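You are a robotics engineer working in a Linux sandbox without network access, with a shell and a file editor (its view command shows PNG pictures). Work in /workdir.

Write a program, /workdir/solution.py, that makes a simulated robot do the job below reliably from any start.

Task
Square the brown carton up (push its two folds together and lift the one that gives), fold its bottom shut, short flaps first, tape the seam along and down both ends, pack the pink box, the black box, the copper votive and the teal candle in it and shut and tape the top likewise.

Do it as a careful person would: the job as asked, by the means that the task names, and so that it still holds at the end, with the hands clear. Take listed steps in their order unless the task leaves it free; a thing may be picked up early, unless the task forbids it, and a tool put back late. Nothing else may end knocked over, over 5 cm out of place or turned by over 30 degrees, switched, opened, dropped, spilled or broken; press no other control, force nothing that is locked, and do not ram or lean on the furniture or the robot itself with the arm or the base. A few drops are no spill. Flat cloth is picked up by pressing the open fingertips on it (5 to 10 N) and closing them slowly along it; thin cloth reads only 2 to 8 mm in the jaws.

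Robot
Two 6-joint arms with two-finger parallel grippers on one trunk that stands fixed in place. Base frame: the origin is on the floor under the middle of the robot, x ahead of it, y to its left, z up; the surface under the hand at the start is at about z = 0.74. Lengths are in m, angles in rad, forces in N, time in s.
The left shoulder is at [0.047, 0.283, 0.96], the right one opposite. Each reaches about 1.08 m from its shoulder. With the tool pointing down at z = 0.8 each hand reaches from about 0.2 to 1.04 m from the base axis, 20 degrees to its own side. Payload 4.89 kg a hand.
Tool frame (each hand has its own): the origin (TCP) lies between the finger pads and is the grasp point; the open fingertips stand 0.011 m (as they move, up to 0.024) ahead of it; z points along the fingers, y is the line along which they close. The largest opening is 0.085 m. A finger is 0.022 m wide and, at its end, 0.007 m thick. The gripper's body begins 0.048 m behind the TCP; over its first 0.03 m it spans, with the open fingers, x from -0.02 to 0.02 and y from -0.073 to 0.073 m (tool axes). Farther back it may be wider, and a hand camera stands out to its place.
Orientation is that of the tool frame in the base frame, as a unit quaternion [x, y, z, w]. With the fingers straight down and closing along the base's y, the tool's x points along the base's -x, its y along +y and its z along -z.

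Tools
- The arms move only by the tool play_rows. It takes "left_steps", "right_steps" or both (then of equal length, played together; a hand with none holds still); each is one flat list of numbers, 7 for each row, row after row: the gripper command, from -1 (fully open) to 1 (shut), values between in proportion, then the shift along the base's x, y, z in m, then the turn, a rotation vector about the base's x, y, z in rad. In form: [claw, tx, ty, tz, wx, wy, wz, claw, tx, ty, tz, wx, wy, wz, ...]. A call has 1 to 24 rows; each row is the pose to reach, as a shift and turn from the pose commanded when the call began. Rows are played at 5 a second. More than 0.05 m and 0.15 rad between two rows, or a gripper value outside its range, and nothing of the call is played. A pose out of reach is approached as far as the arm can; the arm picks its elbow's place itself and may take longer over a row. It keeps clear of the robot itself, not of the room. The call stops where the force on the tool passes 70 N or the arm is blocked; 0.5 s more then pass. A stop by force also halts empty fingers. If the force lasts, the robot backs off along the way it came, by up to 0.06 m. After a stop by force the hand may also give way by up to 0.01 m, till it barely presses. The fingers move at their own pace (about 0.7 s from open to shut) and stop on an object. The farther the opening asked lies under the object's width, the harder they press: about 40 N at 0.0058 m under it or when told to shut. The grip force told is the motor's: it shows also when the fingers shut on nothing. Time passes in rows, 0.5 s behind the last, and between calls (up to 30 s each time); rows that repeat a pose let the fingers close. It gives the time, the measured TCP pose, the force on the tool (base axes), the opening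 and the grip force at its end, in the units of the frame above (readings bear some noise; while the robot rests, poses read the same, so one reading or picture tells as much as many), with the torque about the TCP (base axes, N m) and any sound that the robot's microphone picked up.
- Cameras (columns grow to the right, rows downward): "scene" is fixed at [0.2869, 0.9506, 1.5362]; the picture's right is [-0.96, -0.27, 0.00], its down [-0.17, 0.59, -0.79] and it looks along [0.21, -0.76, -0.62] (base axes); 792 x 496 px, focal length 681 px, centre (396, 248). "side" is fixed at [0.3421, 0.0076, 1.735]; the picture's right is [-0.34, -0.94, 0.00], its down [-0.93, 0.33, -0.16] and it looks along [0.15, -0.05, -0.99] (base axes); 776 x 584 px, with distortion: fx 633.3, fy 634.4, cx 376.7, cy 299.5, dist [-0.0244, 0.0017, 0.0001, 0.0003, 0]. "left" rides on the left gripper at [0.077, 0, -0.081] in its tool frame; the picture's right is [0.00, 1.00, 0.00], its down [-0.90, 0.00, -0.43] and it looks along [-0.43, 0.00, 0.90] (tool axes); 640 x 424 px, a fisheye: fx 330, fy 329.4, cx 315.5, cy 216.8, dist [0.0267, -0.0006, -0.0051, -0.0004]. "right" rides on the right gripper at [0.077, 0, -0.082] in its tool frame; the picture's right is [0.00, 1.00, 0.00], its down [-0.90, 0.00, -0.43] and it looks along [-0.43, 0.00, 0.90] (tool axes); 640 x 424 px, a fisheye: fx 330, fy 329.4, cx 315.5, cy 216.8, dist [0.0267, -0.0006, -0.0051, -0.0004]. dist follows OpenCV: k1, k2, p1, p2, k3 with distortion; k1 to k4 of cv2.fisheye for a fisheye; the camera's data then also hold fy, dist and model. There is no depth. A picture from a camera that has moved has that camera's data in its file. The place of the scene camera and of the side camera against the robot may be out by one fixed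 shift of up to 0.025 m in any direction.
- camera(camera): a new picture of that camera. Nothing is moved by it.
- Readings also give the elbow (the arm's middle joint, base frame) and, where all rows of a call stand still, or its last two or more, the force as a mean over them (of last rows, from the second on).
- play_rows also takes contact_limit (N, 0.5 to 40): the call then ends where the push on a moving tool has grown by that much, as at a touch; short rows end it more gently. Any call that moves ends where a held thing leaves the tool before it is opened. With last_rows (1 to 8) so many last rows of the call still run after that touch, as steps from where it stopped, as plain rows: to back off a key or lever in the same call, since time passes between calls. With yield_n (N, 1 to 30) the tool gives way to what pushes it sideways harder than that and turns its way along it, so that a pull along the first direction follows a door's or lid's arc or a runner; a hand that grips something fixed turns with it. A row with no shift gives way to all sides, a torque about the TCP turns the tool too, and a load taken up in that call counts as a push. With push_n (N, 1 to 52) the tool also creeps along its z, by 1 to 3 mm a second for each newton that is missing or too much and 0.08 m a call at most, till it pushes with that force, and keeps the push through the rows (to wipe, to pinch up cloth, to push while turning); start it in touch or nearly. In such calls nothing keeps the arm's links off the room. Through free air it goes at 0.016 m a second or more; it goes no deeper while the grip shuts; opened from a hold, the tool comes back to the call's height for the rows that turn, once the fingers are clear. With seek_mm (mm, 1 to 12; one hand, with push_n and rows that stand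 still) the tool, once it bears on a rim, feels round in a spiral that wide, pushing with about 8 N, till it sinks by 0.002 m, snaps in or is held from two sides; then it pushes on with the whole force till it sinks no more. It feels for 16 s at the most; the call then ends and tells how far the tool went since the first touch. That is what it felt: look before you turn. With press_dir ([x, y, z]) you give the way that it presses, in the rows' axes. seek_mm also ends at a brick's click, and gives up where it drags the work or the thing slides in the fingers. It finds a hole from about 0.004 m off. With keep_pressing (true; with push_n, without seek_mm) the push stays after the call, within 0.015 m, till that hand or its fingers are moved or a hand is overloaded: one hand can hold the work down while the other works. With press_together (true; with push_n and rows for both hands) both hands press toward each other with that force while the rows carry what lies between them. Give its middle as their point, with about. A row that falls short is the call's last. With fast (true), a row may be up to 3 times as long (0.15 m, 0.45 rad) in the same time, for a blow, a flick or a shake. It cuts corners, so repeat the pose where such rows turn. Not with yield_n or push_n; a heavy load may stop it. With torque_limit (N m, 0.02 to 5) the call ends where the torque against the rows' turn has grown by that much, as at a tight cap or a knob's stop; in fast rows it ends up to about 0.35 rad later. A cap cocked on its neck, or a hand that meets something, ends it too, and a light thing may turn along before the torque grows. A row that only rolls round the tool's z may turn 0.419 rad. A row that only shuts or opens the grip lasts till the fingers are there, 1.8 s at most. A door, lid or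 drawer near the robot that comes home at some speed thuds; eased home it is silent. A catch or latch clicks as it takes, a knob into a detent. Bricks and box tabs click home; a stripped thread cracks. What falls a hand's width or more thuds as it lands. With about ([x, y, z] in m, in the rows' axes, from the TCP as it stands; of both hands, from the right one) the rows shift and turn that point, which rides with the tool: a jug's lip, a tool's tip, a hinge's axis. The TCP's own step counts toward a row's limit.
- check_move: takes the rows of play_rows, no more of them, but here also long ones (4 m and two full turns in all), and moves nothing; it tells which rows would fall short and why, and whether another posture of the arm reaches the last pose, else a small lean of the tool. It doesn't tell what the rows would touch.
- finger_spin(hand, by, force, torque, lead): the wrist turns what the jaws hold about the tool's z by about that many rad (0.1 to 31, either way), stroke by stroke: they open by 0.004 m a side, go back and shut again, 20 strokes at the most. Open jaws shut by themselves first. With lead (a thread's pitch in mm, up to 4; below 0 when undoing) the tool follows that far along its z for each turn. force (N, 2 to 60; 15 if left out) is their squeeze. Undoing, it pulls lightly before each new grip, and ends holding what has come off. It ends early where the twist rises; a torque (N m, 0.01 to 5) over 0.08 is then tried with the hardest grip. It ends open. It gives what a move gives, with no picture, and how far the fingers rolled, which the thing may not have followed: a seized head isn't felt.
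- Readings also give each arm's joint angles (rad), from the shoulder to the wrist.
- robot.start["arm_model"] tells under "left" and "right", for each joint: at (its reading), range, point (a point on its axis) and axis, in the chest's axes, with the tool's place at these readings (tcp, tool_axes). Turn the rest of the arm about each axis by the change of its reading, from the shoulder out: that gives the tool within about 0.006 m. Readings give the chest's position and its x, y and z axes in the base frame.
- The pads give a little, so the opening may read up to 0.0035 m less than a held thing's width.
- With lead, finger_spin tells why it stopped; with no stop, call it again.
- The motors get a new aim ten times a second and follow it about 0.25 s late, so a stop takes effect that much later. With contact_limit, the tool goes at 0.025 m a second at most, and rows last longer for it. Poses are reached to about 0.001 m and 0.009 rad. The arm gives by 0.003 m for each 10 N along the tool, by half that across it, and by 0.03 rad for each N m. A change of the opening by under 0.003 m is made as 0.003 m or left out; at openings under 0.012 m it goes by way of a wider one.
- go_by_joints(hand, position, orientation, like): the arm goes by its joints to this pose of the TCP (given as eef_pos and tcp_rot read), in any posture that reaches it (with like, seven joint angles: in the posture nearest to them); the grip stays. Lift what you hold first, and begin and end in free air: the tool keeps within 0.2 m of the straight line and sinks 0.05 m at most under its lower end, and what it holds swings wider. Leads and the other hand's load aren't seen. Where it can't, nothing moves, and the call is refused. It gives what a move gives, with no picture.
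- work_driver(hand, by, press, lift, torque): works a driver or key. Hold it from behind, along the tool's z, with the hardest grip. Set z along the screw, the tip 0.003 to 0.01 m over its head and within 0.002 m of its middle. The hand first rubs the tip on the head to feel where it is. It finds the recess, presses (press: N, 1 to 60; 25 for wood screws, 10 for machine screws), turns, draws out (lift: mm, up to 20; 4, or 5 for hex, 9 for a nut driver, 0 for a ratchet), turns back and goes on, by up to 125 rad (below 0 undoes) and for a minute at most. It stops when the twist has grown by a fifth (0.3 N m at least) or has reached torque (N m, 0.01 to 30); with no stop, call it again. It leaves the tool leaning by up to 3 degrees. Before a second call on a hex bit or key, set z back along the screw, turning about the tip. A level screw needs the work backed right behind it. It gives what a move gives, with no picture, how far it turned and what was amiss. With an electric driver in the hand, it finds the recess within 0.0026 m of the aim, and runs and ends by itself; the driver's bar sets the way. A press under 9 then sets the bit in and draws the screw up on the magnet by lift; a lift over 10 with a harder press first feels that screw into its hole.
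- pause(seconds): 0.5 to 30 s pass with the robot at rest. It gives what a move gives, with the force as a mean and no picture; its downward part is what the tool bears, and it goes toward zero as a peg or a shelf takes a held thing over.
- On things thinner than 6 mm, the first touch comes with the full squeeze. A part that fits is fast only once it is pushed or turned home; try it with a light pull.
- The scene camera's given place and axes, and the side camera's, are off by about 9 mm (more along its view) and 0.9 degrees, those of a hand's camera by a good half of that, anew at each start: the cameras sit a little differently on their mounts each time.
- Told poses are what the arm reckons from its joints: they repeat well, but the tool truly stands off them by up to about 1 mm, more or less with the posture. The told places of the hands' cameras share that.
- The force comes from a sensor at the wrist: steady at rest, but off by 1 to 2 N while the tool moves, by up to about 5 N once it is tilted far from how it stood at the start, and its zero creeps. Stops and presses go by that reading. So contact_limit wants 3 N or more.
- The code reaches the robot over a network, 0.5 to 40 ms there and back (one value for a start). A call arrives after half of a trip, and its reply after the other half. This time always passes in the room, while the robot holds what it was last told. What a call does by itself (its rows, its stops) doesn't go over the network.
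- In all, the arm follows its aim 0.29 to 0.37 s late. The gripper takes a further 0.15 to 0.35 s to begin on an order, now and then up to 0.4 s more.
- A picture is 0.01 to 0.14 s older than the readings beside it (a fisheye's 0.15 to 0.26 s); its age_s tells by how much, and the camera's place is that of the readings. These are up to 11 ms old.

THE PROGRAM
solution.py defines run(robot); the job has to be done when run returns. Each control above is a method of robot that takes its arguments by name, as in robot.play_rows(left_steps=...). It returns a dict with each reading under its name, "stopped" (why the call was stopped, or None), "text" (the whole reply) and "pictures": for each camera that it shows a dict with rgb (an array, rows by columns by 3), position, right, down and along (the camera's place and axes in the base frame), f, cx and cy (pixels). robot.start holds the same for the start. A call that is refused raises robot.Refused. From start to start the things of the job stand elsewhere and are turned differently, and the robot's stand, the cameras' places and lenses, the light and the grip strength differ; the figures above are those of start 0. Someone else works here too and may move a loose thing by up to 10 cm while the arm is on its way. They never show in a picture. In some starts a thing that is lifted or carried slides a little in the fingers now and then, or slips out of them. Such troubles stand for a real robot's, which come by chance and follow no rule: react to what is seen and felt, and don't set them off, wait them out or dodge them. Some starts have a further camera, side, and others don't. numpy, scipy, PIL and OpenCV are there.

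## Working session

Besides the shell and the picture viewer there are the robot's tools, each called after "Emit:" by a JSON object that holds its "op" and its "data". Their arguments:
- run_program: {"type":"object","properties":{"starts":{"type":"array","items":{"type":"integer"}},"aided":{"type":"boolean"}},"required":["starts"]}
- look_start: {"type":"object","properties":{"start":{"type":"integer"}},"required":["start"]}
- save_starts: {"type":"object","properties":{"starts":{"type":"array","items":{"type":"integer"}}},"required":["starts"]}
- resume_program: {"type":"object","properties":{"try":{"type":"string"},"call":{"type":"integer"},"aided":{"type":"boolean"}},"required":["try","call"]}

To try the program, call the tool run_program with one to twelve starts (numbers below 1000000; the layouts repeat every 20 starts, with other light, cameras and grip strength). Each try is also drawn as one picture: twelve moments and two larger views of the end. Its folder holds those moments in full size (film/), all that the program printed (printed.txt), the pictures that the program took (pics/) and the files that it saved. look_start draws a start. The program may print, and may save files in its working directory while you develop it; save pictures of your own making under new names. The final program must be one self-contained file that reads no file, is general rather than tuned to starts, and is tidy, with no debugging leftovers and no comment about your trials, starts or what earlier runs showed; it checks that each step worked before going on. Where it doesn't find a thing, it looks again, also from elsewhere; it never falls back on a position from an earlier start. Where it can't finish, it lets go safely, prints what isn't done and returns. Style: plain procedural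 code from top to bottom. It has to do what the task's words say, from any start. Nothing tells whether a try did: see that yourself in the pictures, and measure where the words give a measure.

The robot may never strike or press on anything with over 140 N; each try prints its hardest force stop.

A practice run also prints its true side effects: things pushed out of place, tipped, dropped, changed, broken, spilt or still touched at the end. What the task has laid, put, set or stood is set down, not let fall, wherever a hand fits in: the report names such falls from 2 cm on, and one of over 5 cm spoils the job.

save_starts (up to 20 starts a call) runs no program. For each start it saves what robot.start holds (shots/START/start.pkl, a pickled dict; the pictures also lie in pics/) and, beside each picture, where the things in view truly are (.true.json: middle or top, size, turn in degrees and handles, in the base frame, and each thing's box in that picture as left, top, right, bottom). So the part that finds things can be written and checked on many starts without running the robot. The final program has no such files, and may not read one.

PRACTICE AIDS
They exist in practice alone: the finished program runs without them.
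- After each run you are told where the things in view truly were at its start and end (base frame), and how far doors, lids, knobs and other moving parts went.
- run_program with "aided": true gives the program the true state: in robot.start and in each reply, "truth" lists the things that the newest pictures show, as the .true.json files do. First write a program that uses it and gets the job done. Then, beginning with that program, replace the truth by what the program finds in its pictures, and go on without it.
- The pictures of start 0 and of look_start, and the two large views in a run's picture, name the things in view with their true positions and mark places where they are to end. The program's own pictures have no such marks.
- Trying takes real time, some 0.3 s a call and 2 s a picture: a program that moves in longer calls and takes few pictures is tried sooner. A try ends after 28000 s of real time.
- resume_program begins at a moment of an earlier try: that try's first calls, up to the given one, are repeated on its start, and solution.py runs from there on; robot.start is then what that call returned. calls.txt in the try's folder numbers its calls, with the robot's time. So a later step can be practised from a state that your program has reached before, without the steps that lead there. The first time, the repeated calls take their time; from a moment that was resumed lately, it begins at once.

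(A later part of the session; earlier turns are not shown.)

```bash
cd /workdir && cat src/p1_arm.py src/p9_run.py src/x_dev.py
```

```text
# ---------------------------------------------------------------- the arms and the room they need

UPPER_ARM, FOREARM, WRIST_OFFSET, WRIST_LINK, HAND_LENGTH = 0.425, 0.392, 0.134, 0.1, 0.242


def skeleton(hand, q):
    """The tool poses, and balls round the arm's links, for joint angles q[..., 6]."""
    side, base = SIDE[hand], W['base'][hand]
    pan, shoulder, elbow, wrist, swivel, roll = np.moveaxis(q, -1, 0)[..., None]
    out = np.cos(pan) * X - side * np.sin(pan) * Y
    inward = -np.sin(pan) * X - side * np.cos(pan) * Y
    upper, fore, back = (np.sin(a) * out + np.cos(a) * Z for a in (shoulder, shoulder + elbow, shoulder + elbow - wrist))
    link = side * np.cross(back, inward)
    z = np.cos(swivel) * inward - np.sin(swivel) * back
    x = side * np.sin(roll) * np.cross(z, link) - np.cos(roll) * link
    p_elbow = base + UPPER_ARM * upper
    p_wrist = p_elbow + FOREARM * fore
    p_link = p_wrist + WRIST_OFFSET * inward
    p_hand = p_link + WRIST_LINK * link
    T = np.zeros(q.shape[:-1] + (4, 4))
    T[..., :3, :], T[..., 3, 3] = np.stack([x, np.cross(z, x), z, p_hand + HAND_LENGTH * z], -1), 1
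    balls = [base + 0.138 * inward + k * UPPER_ARM * upper for k in np.linspace(0, 1, 7)]
    balls += [p_elbow + 0.07 * inward, p_elbow + 0.01 * inward]
    balls += [p_elbow + 0.007 * inward + k * FOREARM * fore for k in np.linspace(1 / 7, 1, 7)]
    balls += [p_wrist - 0.02 * inward, p_wrist + 0.06 * inward, p_link - 0.02 * link, p_link + 0.04 * link]
    balls += [p_hand + k * z for k in (-0.02, 0.03, 0.08)]
    return T, np.stack(balls, -2)


ARM_RADII = vec([0.088, 0.08, 0.08, 0.085, 0.09, 0.095, 0.104, 0.062, 0.06] + [0.044] * 7 + [0.046] * 4 + [0.046, 0.043, 0.043])


def solve_joints(hand, T):
    """Joint angles for tool poses T[..., 4, 4], with the elbow up; nan where the arm is too short."""
    side = SIDE[hand]
    x, z = T[..., :3, 0], T[..., :3, 2]
    d = T[..., :3, 3] - HAND_LENGTH * z - W['base'][hand]
    with np.errstate(invalid='ignore'):
        radius = np.sqrt(d[..., 0] ** 2 + d[..., 1] ** 2 - WRIST_OFFSET ** 2)
        pan = -side * np.arctan2(d[..., 1], d[..., 0]) - np.arctan2(WRIST_OFFSET, radius)
        out = np.cos(pan)[..., None] * X - side * np.sin(pan)[..., None] * Y
        inward = -np.sin(pan)[..., None] * X - side * np.cos(pan)[..., None] * Y
        swivel = np.arccos(np.sum(z * inward, -1))
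        pitch = np.arctan2(-np.sum(z * out, -1), -z[..., 2])
        link = np.cos(pitch)[..., None] * out - np.sin(pitch)[..., None] * Z
        a, b = radius - WRIST_LINK * np.cos(pitch), d[..., 2] + WRIST_LINK * np.sin(pitch)
        elbow = np.arccos((a * a + b * b - UPPER_ARM ** 2 - FOREARM ** 2) / (2 * UPPER_ARM * FOREARM))
    shoulder = np.arctan2(a, b) - np.arctan2(FOREARM * np.sin(elbow), UPPER_ARM + FOREARM * np.cos(elbow))
    roll = np.arctan2(side * np.sum(x * np.cross(z, link), -1), -np.sum(x * link, -1))
    return np.stack([pan, shoulder, elbow, shoulder + elbow - pitch, swivel, roll], -1)


def hand_balls(gap):
    """Balls (x, y, z, radius) round the gripper and its camera, in the tool frame."""
    end, half = tip_ahead(gap), gap / 2
    finger = [(x, half + 0.0035, end - 0.004, 0.005) for x in (-0.007, 0.007)]
    finger += [(x, half + 0.007, end - 0.018, 0.009) for x in (-0.004, 0.004)]
    joint, knuckle = vec(0, half + 0.019, end - 0.059, 0.014), vec(0, 0.049 + min(gap / 7, 0.008), -0.07 - 0.28 * gap, 0.014)
    finger += [(0, half + 0.007, end - 0.036, 0.013), (0, half / 2 + 0.012, -0.055, 0.02), joint, (joint + knuckle) / 2, knuckle]
    body = [(0, 0, -0.085, 0.034), (0, 0, -0.12, 0.04), (-0.032, 0, -0.105, 0.027), (0.075, 0, -0.097, 0.027), (0.045, 0, -0.108, 0.024)]
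    return vec(body + finger + [(x, -y, z, r) for x, y, z, r in finger])


def block(T, size):
    """An obstacle, as the six planes of a box that stands on the origin of frame T."""
    normals = np.r_[T[:3, :3].T, -T[:3, :3].T]
    reach = vec(size[0] / 2, size[1] / 2, size[2], size[0] / 2, size[1] / 2, 0)
    return np.c_[normals, -normals @ T[:3, 3] - reach]


def ball_gap(balls, obstacles):
    """How far balls[..., n, 4] stay from the nearest obstacle."""
    gap = np.full(balls.shape[:-2], np.inf)
    for planes in obstacles:
        outside = (balls[..., :3] @ planes[:, :3].T + planes[:, 3]).max(-1)
        gap = np.minimum(gap, (outside - balls[..., 3]).min(-1))
    return gap


def pair_gap(a, b):
    squares = (np.sum(a[..., :3] ** 2, -1)[..., :, None] + np.sum(b[..., :3] ** 2, -1)[..., None, :]
               - 2 * a[..., :3] @ np.swapaxes(b[..., :3], -1, -2))
    return (np.sqrt(np.abs(squares)) - a[..., :, None, 3] - b[..., None, :, 3]).min((-1, -2))


def carried(T, balls):
    """Balls that ride with the poses T[..., 4, 4]."""
    centres = balls[:, :3] @ np.swapaxes(T[..., :3, :3], -1, -2) + T[..., None, :3, 3]
    return np.concatenate([centres, np.broadcast_to(balls[:, 3:], centres.shape[:-1] + (1,))], -1)


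def arm_balls(hand, q, gap, load=None):
    T, centres = skeleton(hand, q)
    arm = np.concatenate([centres, np.broadcast_to(ARM_RADII[:, None], centres.shape[:-1] + (1,))], -1)
    return np.concatenate([arm, carried(T, hand_balls(gap) if load is None else np.r_[hand_balls(gap), load])], -2)


def arm_room(hand, q, balls, obstacles):
    """The least room that an arm has to obstacles, to itself, to its joints' limits and to a wrist right over the shoulder."""
    low, high = W['limits'][hand]
    bend = q[..., 1] + q[..., 2]
    radius = UPPER_ARM * np.sin(q[..., 1]) + FOREARM * np.sin(bend) + WRIST_LINK * np.cos(bend - q[..., 3])
    slack = np.minimum(np.minimum(q - low, high - q).min(-1) * 0.3, radius - 0.1)
    own = np.minimum(pair_gap(balls[..., :5, :], balls[..., 18:, :]), pair_gap(balls[..., 9:17, :], balls[..., 23:, :]) + 0.015)
    table = (balls[..., 2] - balls[..., 3]).min(-1) - TABLE + 0.025
    return np.nan_to_num(np.min([slack, own, table, ball_gap(balls, obstacles)], 0), nan=-1)


def room(q, obstacles, gaps, loads=None, only=None):
    """The least room that the arms (or only one of them) have at joint angles q[hand][..., 6]."""
    balls = {hand: arm_balls(hand, q[hand], gaps[hand], (loads or {}).get(hand)) for hand in q}
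    least = [arm_room(hand, q[hand], balls[hand], obstacles) for hand in q if only in (None, hand)]
    if len(q) == 2:
        least.append(np.nan_to_num(pair_gap(balls['left'], balls['right']), nan=-1))
    return np.min(np.broadcast_arrays(*least), 0)


def obstacles(*but):
    return [planes for name, planes in W['blocks'].items() if name not in but]


def joint_route(start, goal, blocks, gaps, moving):
    """Corner points (12 angles each) of a short way between two postures that keeps clear of everything."""
    only = None if moving.all() else HANDS[int(moving[6])]

    def judge(corners):
        share = np.linspace(0, 1, 15)[:, None]
        q = (corners[:, :-1, None] * (1 - share) + corners[:, 1:, None] * share).reshape(len(corners), -1, 12)
        free = room({'left': q[..., :6], 'right': q[..., 6:]}, blocks, gaps, W['load'], only)
        near = np.minimum(free[:, :1] + 0.05 * np.abs(q - start).max(-1), free[:, -1:] + 0.05 * np.abs(q - goal).max(-1))
        lack = np.maximum(np.minimum(0.04, near - 0.003) - free, 0).max(1)
        return np.abs(np.diff(corners, axis=1)).max(-1).sum(-1) + 150 * lack, lack

    best = np.linspace(start, goal, 4)
    cost, lack = (value[0] for value in judge(best[None]))
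    dice = np.random.default_rng(0)
    spread = moving * np.tile([0.3, 0.25, 0.25, 0.35, 0.35, 0.4], 2)
    for attempt in range(16):
        if lack < (0.002 if attempt < 4 else 0.012):
            break
        corners = np.repeat(best[None], 60, 0)
        if attempt % 4 == 0:
            share = np.repeat(np.sort(dice.choice([0, 0.3, 0.7, 1], (60, 2, 2)), 1), 6, 2)
            corners[:, 1:3] = start + share * (goal - start)
            corners[:, 1:3, [1, 7]] -= moving[[1, 7]] * dice.uniform(0, 0.4, (60, 1, 2))
        corners[:, 1:3] += dice.normal(size=(60, 2, 12)) * spread * dice.uniform(0, 1, (60, 1, 1)) ** 2
        costs, lacks = judge(corners)
        if costs.min() < cost:
            best, cost, lack = corners[costs.argmin()], costs.min(), lacks[costs.argmin()]
    if lack > 0.028:
        raise Stuck('no free way for the arms')
    return best


def travel(left=None, right=None, but=(), **openings):
    """Take the hands through free air to these poses, round whatever stands in the way."""
    goals = {hand: T for hand, T in zip(HANDS, (left, right)) if T is not None}
    gaps = {hand: max(opening(hand), openings.get(hand + '_gap', 0)) for hand in HANDS}
    W['grip'].update({key[:-4]: value for key, value in openings.items()})
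    for _ in range(3):
        start = np.concatenate([solve_joints(hand, W['aim'][hand]) for hand in HANDS])
        goal = np.concatenate([solve_joints(hand, goals.get(hand, W['aim'][hand])) for hand in HANDS])
        if np.isnan(goal + start).any():
            raise Stuck('a pose is out of reach')
        moving = np.abs(goal - start).reshape(2, 6).max(1) > 0.01
        corners = joint_route(start, goal, obstacles(*but), gaps, np.repeat(moving, 6)) if moving.any() else [start, goal]
        fine = np.concatenate([np.linspace(a, b, 80) for a, b in zip(corners, corners[1:])])
        poses = {hand: skeleton(hand, fine[:, 6 * i:6 * i + 6])[0] for i, hand in enumerate(HANDS) if hand in goals}
        effort = [np.abs(np.diff(fine, axis=0)).max(1) / 0.16]
        for T in poses.values():
            effort.append(norm(np.diff(T[:, :3, 3], axis=0), axis=1) / 0.042)
            effort.append(norm(np.diff(T[:, :3, :3], axis=0), axis=(1, 2)) / np.sqrt(2) / 0.125)
        spent = np.r_[0, np.cumsum(np.max(effort, 0))]
        picks = np.searchsorted(spent, np.linspace(0, spent[-1], int(spent[-1]) + 2)[1:-1])
        stop = move(**{hand: [*T[picks], goals[hand]] for hand, T in poses.items()}, step=0.049, hold=2)
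        if not stop:
            note(W['reply'], goals)
            return
        if 'held thing left' in stop:
            break
    must(stop, 'on the way')


def start_up(robot):
    W.update(robot=robot, at={}, aim={}, grip={}, load={}, heard=[], base={}, limits={}, mount={}, askew={}, things={})
    note(robot.start, HANDS)
    for hand in HANDS:
        model = robot.start['arm_model'][hand]
        W['grip'][hand] = opening(hand)
        W['base'][hand] = vec(robot.start['chest position']) + model['point'][0]
        W['mount'][hand] = inv(W['at'][hand]) @ camera_pose(robot.start['pictures'][hand])
        W['askew'][hand] = np.eye(4)
        W['limits'][hand] = np.delete(model['range'], 2, 0).T
        W['limits'][hand][:, 4] = np.radians([12, 168])
        W['limits'][hand][0, 1:3] = np.radians([-55, 15])
    W['blocks'] = {'bench': block(up(0.7), (0.35, 1.3, 0.1)), 'mast': block(shift(-0.08, 0, 0.7), (0.01, 0.01, 1.2)),
                   'head': block(shift(-0.02, 0, 1.49), (0.16, 0.18, 0.17))}



# ---------------------------------------------------------------- the job

STEPS = [('find the things', survey),
         ('square the carton up', square_up),
         ('stand it on end', stand_on_end),
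         ('fold its bottom shut', lambda: fold_flaps(BOTTOM_UP)),
         ('tape its bottom', lambda: tape_seam(BOTTOM_UP)),
         ('turn it upright', turn_over),
         ('spread its top flaps', splay_flaps),
         ('pack the goods', pack_goods),
         ('fold its top shut', lambda: fold_flaps(UPRIGHT)),
         ('tape its top', lambda: tape_seam(UPRIGHT))]


def let_go():
    """Put down what is held, as far as that can be done, and take the hands off the work."""
    chores = []
    if 'left' in W['load'] and holds_gun():
        chores += [clear_gun, return_gun]
    if 'right' in W['load'] and gripping('right'):
        chores.append(put_down)
    chores += [lambda: move(right=nudged('right', 0.08 * Z), contact_limit=15), lambda: move(left=nudged('left', 0.08 * Z), contact_limit=15)]
    for chore in chores:
        try:
            chore()
        except (Stuck, W['robot'].Refused) as why:
            print('While letting go:', why)


def run(robot):
    start_up(robot)
    for i, (_, step) in enumerate(STEPS):
        try:
            step()
        except (Stuck, robot.Refused) as why:
            let_go()
            print('Stopped: %s. Not done: %s.' % (why, '; '.join(what for what, _ in STEPS[i:])))
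            return
    print('The carton is set up, packed and taped.')

import pickle, copy, traceback, time as _time
DEV = dict(log=open('log.txt', 'w'), pics=[], states={}, truth={})
np.set_printoptions(suppress=True, precision=3, linewidth=200)


def trace(*a):
    def f(x):
        if np.shape(x) == (4, 4):
            return '(%.3f %.3f %.3f | %.1f)' % (*x[:3, 3], heading(x))
        return np.round(x * 1.0, 3) if isinstance(x, (float, np.ndarray, np.floating)) else x
    print('%6.1f' % W['reply']['time'], *[f(x) for x in a], file=DEV['log'], flush=True)


def snapshot(name):
    DEV['states'][name] = copy.deepcopy({k: v for k, v in W.items() if k != 'robot'})
    pickle.dump(DEV['states'], open('state.pkl', 'wb'))


class Proxy:
    def __init__(self, robot):
        self.r, self.start, self.Refused = robot, robot.start, robot.Refused

    def __getattr__(self, name):
        def call(**k):
            r = getattr(self.r, name)(**k)
            if name == 'camera':
                p = r['pictures'][k['camera']]
                t = r.get('truth') or []
                t = {x['name']: x for x in (t['things'] if isinstance(t, dict) else t)}
                DEV['truth'].update(t)
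                DEV['pics'].append(dict({a: b for a, b in p.items() if a != 'rgb'}, hand=k['camera'], at=dict(W['at']), truth=t, t=W['reply']['time'],
                                        reply=W['reply'], askew=W['askew'], things=dict(W['things']), blocks=dict(W['blocks'])))
                pickle.dump(DEV['pics'], open('views.pkl', 'wb'))
                c = t.get('brown carton')
                g = t.get('red tape gun')
                if g and 'left' in W['load'] and len(W['load']) == 1:
                    G = inv(W['at']['left'] @ inv(gun_grip(GUN_LEAN)))
                    m = apply(G, g['centre']) - 0.029 * Z
                    d = m + 0.029 * Z - apply(G, g['handles'][0])
                    trace('gun off', (m * 1000).round(), 'twist %.1f lean %.1f' % (np.degrees(np.arctan2(d[2], d[0])), np.degrees(np.arctan2(d[1], d[0])) - 10.8), W['reply']['left_ft_torque'])
                if c:
                    trace('  pic', len(DEV['pics']) - 1, k['camera'], 'TRUE', c['centre'], c.get('yaw'), c.get('tilt'),
                          ' '.join('%s=%d' % (''.join(w[0] for w in n.split()[2:]), x['now']) for n, x in sorted(t.items()) if 'now' in x and 'carton' in n))
                else:
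                    trace('  pic', len(DEV['pics']) - 1, k['camera'])
            else:
                extra = ' | '.join(l for l in r['text'].split('\n') if not l.startswith(('left_', 'right_', 'time', 'chest', 'left joints', 'right joints')))
                print('%6.1f' % r['time'], '   .', *['%s%s F%s o%.0f' % (h[0], np.round(vec(r[h + '_eef_pos']) * 1000).astype(int).tolist(), r[h + '_contact_force'], r[h + '_opening'] * 1000) + ('g%.0f' % r[h + '_finger_force'] if r[h + '_finger_force'] > 2 and r[h + '_opening'] > .001 else '')
                                                 for h in HANDS], extra[:230], file=DEV['log'], flush=True)
                if DEV.get('spy'):
                    note(r)
                    self.camera(camera='scene')
            return r
        return call


def run(robot):
    if not STATE:
        start_up(Proxy(robot))
    else:
        W['robot'] = Proxy(robot)
        W.update(pickle.loads(__import__('zlib').decompress(__import__('base64').b64decode(STATE))))
    for i, (what, step) in list(enumerate(STEPS))[FIRST:LAST]:
        snapshot(i)
        DEV['spy'] = i in SPY
        trace('=====', i, what)
        try:
            step()
        except (Exception, SystemExit) as why:
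            print('FAILED', i, what, repr(why)[:200], 't=%.0f' % W['reply']['time'])
            trace(traceback.format_exc())
            W['robot'].camera(camera='scene')
            isinstance(why, SystemExit) or let_go()
            break
    else:
        snapshot(i + 1)
        print('done', i, 't=%.0f' % W['reply']['time'])
    W['robot'].camera(camera='scene')
```

```bash
cd /workdir && cat src/p5_find.py src/p6_plan.py
```

```text
# ---------------------------------------------------------------- finding the things

# For each hand's camera: where it is, the spot of the table that it looks at, and the side of its picture's foot.
SURVEY = [(((0.38, 0.35, 1.3), (0.62, 0.35), 0), ((0.32, -0.18, 1.3), (0.55, -0.15), 0)),
          (((0.55, 0.24, 1.26), (0.6, -0.1), -75), ((0.5, -0.25, 1.36), (0.6, -0.42), -70)),
          (((0.55, 0.42, 1.28), (0.65, 0.55), 70), ((0.55, -0.14, 1.26), (0.6, 0.18), 75)),
          (((0.56, 0.25, 1.23), (0.56, 0.2), 0), ((0.54, -0.14, 1.23), (0.54, -0.12), 0))]

# name: tone, shape, the faces to search by, step, yaws, inset, and the least score and share of outline that will do
SOUGHT = {
    'flat': ('card', flat_shape, [rectangle(-0.131, 0.131, -0.183, 0.183, 0.008)], 0.02, range(-88, 89, 8), 0.015, 0.45, 0.6),
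    'table': ('grey', table_shape, table_shape(), 0.02, range(-60, 31, 5), 0.02, 0.15, 0.25),
    'leaflet': ('paper', leaflet_shape, leaflet_shape(), 0.02, range(-66, 37, 6), 0.012, 0.1, 0.3),
    'gun': ('red', gun_shape, gun_shape()[:2], 0.012, range(-120, 121, 10), 0.009, 0.35, 0.55),
}


def values_of(T):
    return vec(T[0, 3], T[1, 3], heading(T))


def table_places(step, near=None):
    """Places to search: all over the table, or round a pose."""
    places = grid(0.6, 0.1, 0.6, 0.7, step) if near is None else grid(*near[:2, 3], 0.13, 0.13, step)
    if 'table' not in W['things']:
        return places
    local = apply(inv(W['things']['table']), places)
    return places[(local[:, :2] > 0).all(1) & (local[:, :2] < (0.62, 1.1)).all(1)]


def find(name, views, near=None):
    """The pose of a thing in these views, sought everywhere or round near; None if it is not to be seen."""
    if name in GOODS:
        return find_good(name, views, near)
    kind, shape, faces, step, yaws, inset, least_score, least_share = SOUGHT[name]
    places = table_places(step, near)
    if name == 'table':
        places = grid(0.32, -0.25, 0.28, 0.26, step)
        views = cover(views, [apply(W['things']['flat'], rectangle(-0.15, 0.15, -0.2, 0.2, 0.005))])
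    guess, score = search(faces, kind, views, places, yaws, inset)
    values, share = fit(shape, kind, views, guess)
    trace(name, values, score, share)
    return flat_pose(*values) if score > least_score and share > least_share else None


def find_good(name, views, near):
    kind, length, _, _ = GOODS[name]
    faces = good_shape(name)
    places = table_places(0.01, near)
    places = places[norm(places - W['base']['right'], axis=1) < 0.97]
    if 'leaflet' in W['things']:
        views = cover(views, [apply(W['things']['leaflet'], face) for face in leaflet_shape()])
    spots = np.c_[places + 0.005 * Z, np.full(len(places), 0.01)][:, None]
    places = places[ball_gap(spots, [W['blocks'][other] for other in ('carton', 'gun', 'leaflet') if other in W['blocks']]) > 0]
    best, merit = None, 0
    for _ in range(3):
        guess, score = search(faces[:1], kind, views, places, range(0, 180, 15) if length else [0], 0.009)
        yaws = guess[2] + np.arange(-24, 25, 6) if length else [0]
        start, _ = search(faces[:1], 'any', views, grid(*guess[:2], 0.024, 0.024, 0.004), yaws, 0.003)
        values, share = fit(lambda: faces, 'any', views, start, reaches=(3, 3))
        trace(name, values, score, share)
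        if share > 0.65 and score > 0.12 and share + score > merit:
            best, merit = flat_pose(values[0], values[1], values[2] if length else 0), share + score
        if merit > 1.2 or score < 0.12:
            break
        places = places[norm(places[:, :2] - guess[:2], axis=1) > 0.03]
    return best


# state: the carton's own frame in its frame on the table, its upper hinges' height, its upper flaps' bend and how sure that is
STATES = {'lying': (LYING, BOTTOM_UP, 0, 3), 'sleeve': (np.eye(4), BOTTOM_UP, 0, 8), 'bottom shut': (np.eye(4), BOTTOM_UP, 90, 0.5),
          'on end': (TUMBLES[1], BOTTOM_UP, 90, 0.5), 'open': (np.eye(4), UPRIGHT, 0, 8), 'splayed': (np.eye(4), UPRIGHT, -22, 8),
          'top shut': (np.eye(4), UPRIGHT, 90, 0.5), 'bottom sprung': (np.eye(4), BOTTOM_UP, 45, 2), 'top sprung': (np.eye(4), UPRIGHT, 45, 2)}


def carton_faces(state, shear, *bends):
    return [apply(STATES[state][0], face) for face in carton_shape(STATES[state][1], shear, *bends)]


def find_carton(state, views):
    """The share of the carton's outline that is seen if it is in this state, and its x, y, yaw, shear and bends."""
    near = W['things']['carton']
    usual, trust = [0] + [STATES[state][2]] * 4, [5] + [STATES[state][3]] * 4
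    guess, score = search(carton_faces(state, *usual), 'card', views, grid(*near[:2, 3], 0.144, 0.144, 0.012),
                          heading(near) + np.arange(-48, 49, 6), 0.01, near)
    values, share = fit(lambda *own: carton_faces(state, *own), 'card', views, (*guess, *usual), trust, (14, 10, 6, 3, 3))
    trace(state, values, score, share)
    return share, values


def place_carton(state, T, *own):
    own = own or [0] + [STATES[state][2]] * 4
    W['things']['carton'], W['shear'], W['bends'] = T, own[0], vec(own[1:])
    W['blocks']['carton'] = hull(T, np.concatenate(carton_faces(state, *own)))


def vantage(hand, target, distance, swing=0, other=None):
    """A pose with room from which the hand's camera looks down at the target, from its own side if it can.

    The other hand is at the poses other meanwhile, if they are given."""
    wanted = SIDE[hand] * (125 + swing)
    options = sorted(itertools.product(range(0, 360, 15), (50, 60, 70, 80), (1, 1.2)),
                     key=lambda o: abs(wrap(o[0] - wanted)) + 1.5 * abs(o[1] - 58) + 100 * o[2])
    poses = vec([viewpoint(hand, target + scale * distance * vec(cos(around) * cos(high), sin(around) * cos(high), sin(high)),
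                           target, -vec(cos(around), sin(around), 0)) for around, high, scale in options])
    q = {hand: solve_joints(hand, poses)[:, None]}
    if other is not None:
        second = HANDS[hand == 'left']
        q[second] = solve_joints(second, np.reshape(other, (1, -1, 4, 4)))
    free = room(q, obstacles(), dict.fromkeys(HANDS, WIDE), W['load'], only=hand).min(1)
    if free.max() < 0:
        raise Stuck('no place to look from')
    return poses[np.argmax(free >= min(0.04, free.max()))]


def inspect(target, distance, swing, hands):
    """Two pictures of a spot: one from each hand, or from two places of one hand."""
    views = []
    for aside in (0, -55)[:3 - len(hands)]:
        poses = {hand: W['aim'][hand] for hand in HANDS if hand not in hands}
        for hand in hands:
            poses[hand] = vantage(hand, target, distance, swing + aside, poses.get(HANDS[hand == 'left']))
        travel(**{hand: poses[hand] for hand in hands})
        views += [look(hand) for hand in hands]
    return views


def see_carton(*states, hands=HANDS):
    """Look at the carton, from elsewhere if need be; note where it is and return which of these states it is in."""
    middle = apply(W['things']['carton'], 0.1 * Z)
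    for distance, swing, least in ((0.42, 0, 0.5), (0.5, 35, 0.46), (0.55, -30, 0.42)):
        views = inspect(middle, distance, swing, hands)
        share, values, state = max(((*find_carton(state, views), state) for state in states), key=lambda found: found[0])
        if share > least:
            place_carton(state, flat_pose(*values[:3]), *values[3:])
            return state
    return None


def hands_for(name):
    return ['right'] if name in GOODS else ['left'] if name == 'gun' else HANDS


def find_again(name):
    """Look for a thing that may not be where it was: round that place, then from farther off and everywhere."""
    last = W['things'][name]
    for distance, swing, near in ((0.34, 0, last), (0.4, 60, last), (0.45, 30, None), (0.55, -30, None)):
        found = find(name, inspect(last[:3, 3], distance, swing, hands_for(name)), near)
        if found is not None:
            return place_thing(name, found)
    raise Stuck('the %s is not to be found' % ('carton' if name == 'flat' else name))


def same_place(a, b, slack=1):
    return norm(a[:3, 3] - b[:3, 3]) < 0.01 * slack and abs(wrap(heading(a) - heading(b), 180)) < 8 * slack


def still_there(name):
    """Take a last look from where the hands hover, and from elsewhere in doubt; note where the thing is."""
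    last, hovering = W['things'][name], {hand: W['aim'][hand] for hand in hands_for(name)}
    found = find(name, [look(hand) for hand in hovering], last)
    if found is not None and same_place(found, last):
        place_thing(name, found)
        return True
    find_again(name)
    if same_place(W['things'][name], last):
        travel(**hovering)
    return same_place(W['things'][name], last)


def survey():
    must(move(*[up(max(0, 1.13 - W['aim'][hand][2, 3])) @ W['aim'][hand] for hand in HANDS]), 'raising the hands')
    W['blocks']['unknown'] = block(shift(0.9, 0, 0), (1.3, 2, 1.05))
    views = []
    for aside in (0, 0.06, -0.05):
        for pair in SURVEY:
            travel(*[viewpoint(hand, vec(eye) + aside * X, (*spot, TABLE), vec(cos(foot), sin(foot), 0))
                     for hand, (eye, spot, foot) in zip(HANDS, pair)])
            views += [look(hand) for hand in HANDS]
        calibrate(views)
        W['things'] = {}
        for name in (*SOUGHT, *GOODS):
            found = find(name, views)
            if found is None:
                break
            place_thing(name, found)
        else:
            del W['blocks']['unknown']
            return
    raise Stuck('not found: ' + name)


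# ---------------------------------------------------------------- choosing where to work

def leg(left=None, right=None, gaps=(0, 0), load=None):
    """A stretch of work to be checked for room: each hand's poses and opening, and what the left hand carries.

    A left hand with no poses waits at AWAY."""
    poses = {hand: np.reshape(T, (-1, 4, 4)) for hand, T in zip(HANDS, (left, right)) if T is not None}
    return poses, dict(zip(HANDS, gaps)), {'left': load}


def least_room(frames, legs, blocks, least=None):
    """For each frame, the least room that the arms have on these legs; frames with none are not followed up."""
    least = np.full(len(frames), 0.04) if least is None else least.copy()
    for poses, gaps, loads in legs:
        alive = np.flatnonzero(least > 0)
        for part in np.array_split(alive, len(alive) // 400 + 1) if len(alive) else ():
            q = {hand: solve_joints(hand, frames[part, None] @ T) for hand, T in poses.items()}
            free = room({'left': solve_joints('left', AWAY), **q}, blocks, gaps, loads).min(1)
            for angles in q.values():
                free[(np.abs(np.diff(angles, axis=1)) > 2.6).any((1, 2))] = -1
            least[part] = np.minimum(least[part], free)
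    return least


def low_balls(legs, bulk):
    """Those balls, of the hands on these legs and of the carton's bulk, that come low enough to meet a good."""
    balls = np.concatenate([bulk] + [carried(T, hand_balls(gaps[hand])).reshape(-1, 4) for poses, gaps, _ in legs for hand, T in poses.items()])
    return balls[balls[:, 2] - balls[:, 3] < 0.085]


def goods_near(balls, margin):
    """For each good, whether it stands within this margin of balls[..., n, 4]."""
    return np.stack([ball_gap(balls, [W['blocks'][name]]) < margin for name in GOODS], -1)


def table_room(frames, x, y):
    """How far a rectangle of these half sizes stays inside the table's front and right edges."""
    corners = carried(inv(W['things']['table']) @ frames, np.c_[rectangle(-x, x, -y, y, 0), np.zeros(4)])
    return corners[..., :2].min((-1, -2))


def closing_legs(hinge, splay):
    short, straddle = short_flaps_path(hinge, splay), straddle_path(hinge)
    left, right = left_flap_path(hinge, splay), right_flap_path(hinge, splay)
    return [leg(*zip(*short[:2], short[-1])), leg(short[-1][0], [straddle[0], straddle[-1]], (0, WIDE)),
            leg(left[:2] + left[-1:], straddle[-1], (0, WIDE)), leg(left[-1], right[:2] + right[-1:], (0, 0.06))]


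def taping_legs(hinge):
    first = [taping_pose(hinge, *at) for at in ((-0.145, 0.01, 15), (-0.135, -0.059, 15), (-0.045, 0.012, -3))]
    second = [taping_pose(hinge, *at) for at in ((-0.04, 0.012, -5), (0.09, 0.012, -52), (0.125, -0.056, -52), (0.125, -0.056, -35), (0.155, -0.05, -35))]
    return [leg(second, side_hold(hinge), (0.022, 0), gun_load(GUN_LEAN)),
            leg(first, right_flap_path(hinge, 0)[-1], (0.022, 0.06), gun_load(GUN_LEAN)),
            leg([truing_pose(hinge, gap) for gap in (0.07, 0)], right_flap_path(hinge, 0)[-1], (0.022, 0.06), gun_load(GUN_LEAN))]


def tumble_legs(spread):
    base = up(TABLE)
    paths = [inv(base) @ tumble_path(k, base, base, spread, 0.012)[0][::5] for k in (1, 0)]
    return [leg(*zip(up(0.06) @ path[0], *path), gaps=(0.06, 0.06)) for path in paths]


def packing_legs():
    splays = [leg(*zip(*splay_path(out)[::6])) for out in (X, Y)]
    return splays + [leg(right=[up(h) @ packed_pose(name) @ good_grip(name) for h in (0, 0.2)], gaps=(0, 0.055)) for name in GOODS]


def stations():
    """Where to fold, tape and pack the carton, best first; with the way to squeeze it there and the low balls of that work."""
    places = grid(0.54, 0.08, 0.2, 0.2, 0.02)
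    frames = vec([pose(place) @ turn(Z, yaw) for place in places for yaw in range(-8, 49, 8)])
    fixed = obstacles('carton', *GOODS)
    bulk = np.r_[box_balls(0.125, 0.1, 0.01, 0.26), box_balls(0.145, 0.12, 0.15, 0.19), box_balls(0.145, 0.09, 0.02, 0.2)]
    least = np.minimum(table_room(frames, 0.115, 0.09), ball_gap(carried(frames, bulk), fixed)).clip(max=0.02)
    for hinge, spin in ((UPRIGHT, 0), (BOTTOM_UP, 0), (BOTTOM_UP, 4)):
        least = least_room(frames @ turn(Z, spin), taping_legs(hinge), obstacles('carton', 'gun', *GOODS), least)
    least = least_room(frames, closing_legs(UPRIGHT, 25) + closing_legs(BOTTOM_UP, 0) + packing_legs(), fixed, least)
    options = []
    for spread in (45, 32):
        free = least_room(frames, tumble_legs(spread), fixed, least)
        around = uniform_filter(free.clip(0).reshape(21, 21, -1), 3, mode='constant').ravel()
        balls = low_balls(tumble_legs(spread) + taping_legs(BOTTOM_UP), bulk)
        for i in np.flatnonzero(free > 0):
            placed = carried(frames[i], balls)
            options.append((free[i] + around[i] - 0.006 * goods_near(placed, 0.012).sum(), frames[i], spread, placed))
    return [option[1:] for option in sorted(options, key=lambda option: -option[0])]


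def upend_room(lying, station, slant, blocks):
    """The least room while the sleeve is taken from where it lies to the station, and the low balls of that."""
    frames = upend_frames(lying, station)
    pairs = [[frames[0] @ T for T in pinch_pair(slant, 0.065)]] + [[frame @ T for T in pinch_pair(slant)] for frame in frames[:2] + frames[3::2] + frames[-1:]]
    legs = [leg(*zip(*pairs, [station @ T for T in pinch_pair(slant, 0.06)]), gaps=(0.03, 0.03))]
    bulk = carried(vec(frames), box_balls(0.11, 0.085, 0.002, 0.26))
    free = min(least_room(np.eye(4)[None], legs, blocks)[0], ball_gap(bulk[1:], blocks).min())
    lowered = [({hand: up(-TABLE) @ T for hand, T in poses.items()}, gaps, loads) for poses, gaps, loads in legs]
    return free, low_balls(lowered, bulk[1:].reshape(-1, 4) - (0, 0, TABLE, 0)) + (0, 0, TABLE, 0)


def best_upending(lying, station, blocks):
    """That room and those balls for the best slant of the hands, and the slant."""
    return max(((*upend_room(lying, station, slant, blocks), slant) for slant in (45, 55, 65)), key=lambda found: min(found[0], 0.02))


SQUARED = shift(0, -0.095, 0)


def choose_opening_place(flat, station, taken):
    """Where to square the flat carton up, as near as may be to where it lies.

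    Also returns the goods in the way of that, and the low balls of that and of standing the carton on end."""
    frames = vec([pose(place) @ turn(Z, heading(flat) + spin) for place in grid(*flat[:2, 3], 0.16, 0.14, 0.02) for spin in range(-32, 33, 8)])
    way, spin = norm(frames[:, :2, 3] - flat[:2, 3], axis=1), np.tile(np.abs(range(-32, 33, 8)), len(frames) // 9)
    slid = way + spin > 1e-6
    fixed = obstacles('carton', *GOODS)
    sheet = np.c_[np.concatenate([np.linspace(a, b, 14) for face in [rectangle(-0.131, 0.131, -0.185, 0.185, 0.006)]
                                  for a, b in zip(face, np.roll(face, -1, 0))]), np.zeros(56)]
    arcs = [squaring_pair(2, -0.006)] + [squaring_pair(angle, 0) for angle in (14, 45, 100)]
    legs = [leg(*zip(*arcs), gaps=(0.05, 0.05)), leg(right=[squaring_pair(angle, 0)[1] for angle in (70, 125, 155)], gaps=(0, 0.05))]
    least = np.where(slid, ball_gap(carried(frames, sheet), fixed) - 0.006, 1)
    least = least_room(frames, legs, fixed, np.minimum(least, table_room(frames, 0.07, 0.19)).clip(max=0.02))
    least[slid] = least_room(frames, [leg(*slide_pair(0.01))], fixed, least)[slid] - 0.006
    alive = np.flatnonzero(least > 0.002)
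    near = goods_near(carried(frames[alive], low_balls(legs, sheet[:0])), 0.004)
    near[slid[alive]] |= goods_near(carried(frames[alive][slid[alive]], low_balls(legs, sheet)), 0.008)
    for share in (0.25, 0.5, 0.75):
        passing = vec([blend(flat, T, share) for T in frames[alive]]).reshape(-1, 4, 4)
        near |= goods_near(carried(passing, sheet), 0.0) & slid[alive, None]
    costs = slid[alive] + 8 * way[alive] + 0.02 * spin[alive] + 1.5 * (near & ~taken).sum(1) + 60 * (0.012 - least[alive]).clip(0)
    options = []
    for k in np.argsort(costs):
        if options and costs[k] > min(option[0] for option in options):
            break
        frame = frames[alive[k]]
        free, balls = min((best_upending(frame @ SQUARED @ shift(0, aside, 0), station, fixed)[:2] for aside in (-0.025, 0.015)), key=lambda found: found[0])
        if free > 0.002 and ball_gap(carried(blend(flat, frame, 0.5), sheet), fixed) > -0.002:
            more = goods_near(balls, 0.008) & ~near[k]
            options.append((costs[k] + 1.5 * (more & ~taken).sum() + 100 * max(0.015 - free, 0), frame, near[k],
                            np.r_[balls, carried(frame, low_balls(legs, sheet)), carried(blend(flat, frame, 0.5), sheet)]))
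    if not options:
        raise Stuck('no place to square the carton up at')
    return min(options, key=lambda option: option[0])[1:]


def grasp_legs(name, hold):
    return [leg(right=[up(height) @ hold for height in (0, 0.03, 0.08, 0.2)], gaps=(0, GOODS[name][2] + 0.014))]


def choose_grasp(name, odd=False, but=()):
    """How a good is best gripped: its frame, turned, the hand's pose in that frame, and the room there.

    An odd grip, which will not do for packing, may be off the middle, shallow and tilted, and may brush other goods."""
    _, length, _, height = GOODS[name]
    frames = vec([W['things'][name] @ turn(Z, spin) for spin in range(0, 360, 180 if length else 15)])
    oddities = itertools.product((0, -0.01, 0.01, -0.02, 0.02) if length else [0], (0, SPOTS[name][2] - 0.014), (0, -10, 10, -20))
    options = []
    for offset, rise, tilt in oddities if odd else [(0, 0, 0)]:
        hold = shift(offset, 0, rise) @ turn(Y, tilt, (0, 0, height - SPOTS[name][2])) @ good_grip(name)
        free = least_room(frames, grasp_legs(name, hold), obstacles(name, *but)) + 0.007 * odd
        free = least_room(frames, grasp_legs(name, hold), obstacles(*GOODS, *but), free)
        twist = np.nan_to_num(np.abs(solve_joints('right', frames @ hold)[:, 5]), nan=9)
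        merit = np.minimum(free, 0.012) - 0.0005 * twist - 0.1 * abs(offset) - 0.15 * rise - 0.0001 * abs(tilt) - (free < 0.002)
        options += zip(merit, frames, [hold] * len(frames), free)
    return max(options, key=lambda option: option[0])[1:]


def open_carton(station):
    """The room that the carton takes while it is packed."""
    return hull(station, np.concatenate(carton_shape(UPRIGHT, 0, *[-25] * 4)) * (1.06, 1.08, 1))


def choose_parking(name):
    """A spot for a good that is out of the way of all the work, and where it can be set down and gripped again; or None."""
    _, length, width, height = GOODS[name]
    frames = vec([pose(place) @ turn(Z, spin) for place in table_places(0.015) for spin in range(0, 360, 30)])
    ends = carried(frames, vec([(side * max(length - width, 0) / 2, 0, 0.01, width * (0.65 if length else 0.5)) for side in (1, -1)]))
    local = apply(inv(W['things']['table']), frames[:, :3, 3])
    least = np.min([ball_gap(ends, obstacles(name)) - 0.015, local[:, :2].min(1) - 0.035, 0.56 - local[:, 0]], 0).clip(max=0.012)
    least = least_room(frames, grasp_legs(name, good_grip(name)), obstacles(name) + [open_carton(W['station'])], least)
    least = least_room(frames, grasp_legs(name, choose_grasp(name, True)[1]), obstacles(name), least)
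    earlier = [other for other in list(GOODS)[:list(GOODS).index(name)] if other in W['blocks']]
    work = np.concatenate([W['work']] + [carried(np.matmul(*choose_grasp(other, True, ['carton', name])[:2]), hand_balls(GOODS[other][2] + 0.014))
                                         for other in earlier])
    spread = work[:, 3] ** 2 - (work[:, 2] - TABLE - height - 0.01).clip(0) ** 2
    work = np.c_[work[:, :2], np.full(len(work), TABLE + 0.01), np.sqrt(spread.clip(0))][spread > 0]
    for part in np.array_split(np.flatnonzero(least > 0), 20):
        least[part] = np.minimum(least[part], pair_gap(ends[part], work[None]) - 0.01)
    if least.max() <= 0.002:
        return None
    return frames[np.argmax(np.where(least > 0.002, least - 0.01 * norm(frames[:, :3, 3] - W['things'][name][:3, 3], axis=1), -1))]


def in_the_way(work, margin):
    """For each good, whether it is this near the work's balls or has too little room to be gripped beside the open carton."""
    carton, W['blocks']['carton'] = W['blocks']['carton'], open_carton(W['station'])
    cramped = [choose_grasp(name, but=GOODS)[2] < margin * 0.4 for name in GOODS]
    W['blocks']['carton'] = carton
    return goods_near(work, margin) | cramped


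def plan_parking(wanted, urgent):
    """Spots for as many of the wanted goods as can be moved, in the order of moving; each is noted as standing there."""
    waiting, moves = [name for name, flag in zip(GOODS, wanted) if flag], []
    while waiting:
        rooms = {name: choose_grasp(name, True)[2] for name in waiting}
        name = max(waiting, key=lambda name: rooms[name] + (rooms[name] > 0.012 and urgent[list(GOODS).index(name)]))
        waiting.remove(name)
        spot = choose_parking(name) if rooms[name] > 0.002 else None
        if spot is not None:
            moves.append((name, spot))
            place_thing(name, spot)
    return moves


def plan_clearing(upending):
    """The goods to put aside for the work at the station, with their spots; and whether that leaves none in the way."""
    W['work'] = W['work at the station']
    if upending:
        W['work'] = np.r_[W['work'], best_upending(W['things']['carton'], W['station'], obstacles('carton', *GOODS))[1]]
    things, blocks = dict(W['things']), dict(W['blocks'])
    moves = plan_parking(in_the_way(W['work'], 0.005), goods_near(W['work'], 0.005))
    clear = not goods_near(W['work'], 0).any()
    W.update(things=things, blocks=blocks)
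    return moves, clear


def plan_work():
    """Choose the station. Returns where to square the carton up, and the goods to put aside first with their spots."""
    things, blocks = W['things'], W['blocks']
    for W['station'], W['spread'], work in stations()[:12]:
        W.update({'things': dict(things), 'blocks': dict(blocks), 'work at the station': work})
        try:
            place, near, more = choose_opening_place(things['flat'], W['station'], in_the_way(work, 0.012))
            W['work'] = np.r_[work, more]
            moves = plan_parking(in_the_way(work, 0.012) | near | goods_near(more, 0.008), near)
            place_carton('lying', place @ SQUARED)
            if all(name in dict(moves) for name, flag in zip(GOODS, near) if flag) and plan_clearing(True)[1]:
                return place, moves
        except Stuck:
            continue
        finally:
            W.update(things=things, blocks=blocks)
    raise Stuck('no place to work at')
```

```bash
cd /workdir && cat tl; cat rect4.py; sed -n '/NEAR/,$p' runs/050_start112/log.txt | cut -c1-200 | tail -42
```

```text
#!/usr/bin/env python3
"""tl RUN T0 T1: taping log in the carton frame (roller position)"""
import sys,re,glob,pickle,numpy as np
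d=glob.glob('/workdir/runs/'+sys.argv[1]+'*')[0]; t0,t1=map(float,sys.argv[2:4]); F=None; out=[]
for l in open(d+'/log.txt'):
    m=re.match(r' *([\d.]+) (bottom|top) shut \[ *([-\d.]+) +([-\d.]+) +([-\d.]+)',l)
    if m: F=np.array(m.groups()[2:],float); H=922 if m.group(2)=='bottom' else 845
    try: t=float(l.split()[0])
    except: continue
    if not t0<=t<=t1 or '  pic' in l: continue
    m=re.match(r' *[\d.]+ +\. l\[(.*?)\] F\[(.*?)\] o(\S+) r\[(.*?)\] F\[(.*?)\] o(\S+) (.*)',l)
    if not m: print(' '.join(l.split())[:110]); continue
    c,s=np.cos(np.radians(F[2])),np.sin(np.radians(F[2])); R=np.array([[c,s,0],[-s,c,0],[0,0,1]])
    v=lambda x:np.array(x.split(','),float)
    p=R@(v(m.group(1))-(F[0]*1000,F[1]*1000,H)); f=R@v(m.group(2)); g=R@v(m.group(5))
    print('%.0f %d,%d,%d F%.1f,%.0f,%.1f o%s R%.0f,%.0f %s'%(t,*p.round(),*f,m.group(3),g[0],g[2],m.group(7).replace('heard: ','')[:50]))
exec(open('/workdir/dev.py').read())
ims=[]
for a in sys.argv[1:]:
    d,i,k,side,H=a.split(':'); H=float(H); side=int(side); v=run_views(d,[int(i)])[0]; T=pickle.load(open(glob.glob('runs/'+d)[0]+'/state.pkl','rb'))[int(k)]['things']['carton']
    y,z=np.meshgrid(np.linspace(.1,-.1,401),np.linspace(H+.025,H-.13,311))
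    uv=project(v,apply(T,np.stack([np.full_like(y,side*(LONG+.0018)),y,z],-1)))
    im=cv2.remap(v['raw'],uv.astype(np.float32),None,cv2.INTER_CUBIC); im=np.clip(im*1.5,0,255).astype(np.uint8)
    for k in range(0,16): cv2.line(im,(0,k*20+10),(14,k*20+10),(255,255,255),1)
    ims.append(im)
show(ims,cols=4,w=401)
 381.0    . l[735, 67, 1052] F[3.4, 2.2, -3.2] o24g22 r[495, -67, 944] F[-1.8, -2.3, 18.7] o0 
 382.4    . l[735, 68, 1040] F[3.5, 2.1, -4.0] o24g22 r[495, -67, 944] F[-1.8, -2.1, 18.7] o0 
 383.8    . l[735, 67, 1029] F[3.4, 2.0, -3.6] o24g22 r[495, -67, 944] F[-1.7, -2.3, 18.6] o0 
 385.3    . l[736, 67, 1018] F[3.7, 1.9, -3.6] o24g22 r[495, -67, 944] F[-1.7, -2.3, 18.8] o0 
 386.9    . l[726, 65, 1027] F[7.1, 3.3, -2.5] o24g22 r[495, -67, 944] F[-2.1, -2.5, 19.0] o0 
 386.9 PITCH -46
 388.3    . l[718, 64, 1035] F[9.5, 3.7, 0.5] o24g22 r[495, -67, 944] F[-2.4, -2.9, 18.9] o0 
 388.3 PITCH -43
 389.7    . l[711, 63, 1042] F[12.7, 4.5, 4.4] o24g22 r[495, -67, 944] F[-2.7, -2.4, 18.6] o0 
 389.7 PITCH -40
 391.2    . l[702, 61, 1048] F[13.2, 3.1, 4.8] o24g21 r[495, -67, 944] F[-3.6, -2.5, 19.0] o0 
 391.2 PITCH -37
 392.6    . l[694, 60, 1054] F[14.7, 4.9, 8.5] o25g22 r[494, -67, 944] F[-4.9, -2.8, 19.1] o0 
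 392.6 PITCH -34
 395.0    . l[733, 67, 1132] F[0.0, 1.0, -4.3] o22g21 r[494, -67, 944] F[-3.9, -2.5, 19.1] o0 
 395.0 gun off [ 9. -1. -0.] twist 0.0 lean -1.2 [0.04, -0.25, 0.01]
 395.0   pic 3 left TRUE [0.484, 0.098, 0.871] -167.0 90 bbf=90 btf=0 bw=92 fbf=90 lbf=89 lw=87 rbf=89 rtf=0 rw=87
 396.6    . l[733, 66, 1132] F[-0.4, 1.6, -4.1] o22g22 r[492, -93, 1026] F[1.3, -1.6, -0.8] o0 
 400.6    . l[704, 344, 1071] F[0.7, 1.0, -3.1] o22g22 r[492, -93, 1026] F[1.0, -1.2, -0.5] o0 heard: snap
 403.6    . l[558, 528, 938] F[0.6, -0.6, -2.3] o22g22 r[492, -93, 1026] F[0.8, -1.0, -0.2] o0 
 406.6    . l[558, 529, 794] F[-0.7, -0.1, -2.7] o22g22 r[492, -93, 1026] F[0.7, -1.3, -0.5] o0 
 408.3    . l[558, 529, 769] F[-1.3, -1.2, 1.9] o22g21 r[492, -93, 1026] F[0.8, -1.6, -0.3] o0 
 410.3    . l[558, 529, 768] F[-0.6, -0.5, 2.1] o61 r[492, -93, 1026] F[1.0, -1.5, -0.3] o0 
 411.8    . l[535, 526, 861] F[-0.8, -0.1, 1.3] o61 r[492, -93, 1026] F[0.6, -1.6, 0.0] o0 
 415.4    . l[500, 550, 1221] F[-1.1, -0.1, 0.4] o61 r[492, -93, 1026] F[0.6, -1.6, -0.5] o0 
 418.8    . l[500, 550, 1221] F[-1.1, 0.6, 0.5] o61 r[370, -28, 963] F[1.3, -0.5, 0.8] o85 
 418.8 WALL -1 0.182 4
 418.8   pic 4 right TRUE [0.483, 0.092, 0.871] -167.0 90 bbf=90 btf=1 bw=92 fbf=90 ftf=1 lbf=89 lw=87 rbf=89 rtf=0 rw=87
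 422.8    . l[500, 550, 1221] F[-0.8, 0.0, 0.1] o61 r[556, -85, 1175] F[0.4, -0.1, 0.3] o85 
 426.0    . l[500, 550, 1221] F[-0.5, 0.3, 0.0] o61 r[640, 33, 963] F[-0.2, -0.7, 0.2] o85 
 426.0 WALL 1 0.182 5
 426.0   pic 5 right TRUE [0.483, 0.092, 0.871] -167.0 90 bbf=90 btf=1 bw=92 fbf=90 ftf=1 lbf=89 ltf=0 lw=87 rbf=89
 426.0 Traceback (most recent call last):
  File "solution.py", line 1978, in run
    step()
    ~~~~^^
  File "solution.py", line 2064, in exp4
    raise SystemExit
SystemExit

 426.0   pic 6 scene TRUE [0.483, 0.092, 0.871] -167.0 90 bbf=90 btf=1 bw=92 fbf=90 ftf=1 lbf=89 ltf=0 lw=87 rbf=89 rw=87
 426.0   pic 7 scene TRUE [0.483, 0.092, 0.871] -167.0 90 bbf=90 btf=1 bw=92 fbf=90 ftf=1 lbf=89 ltf=0 lw=87 rbf=89 rw=87
```

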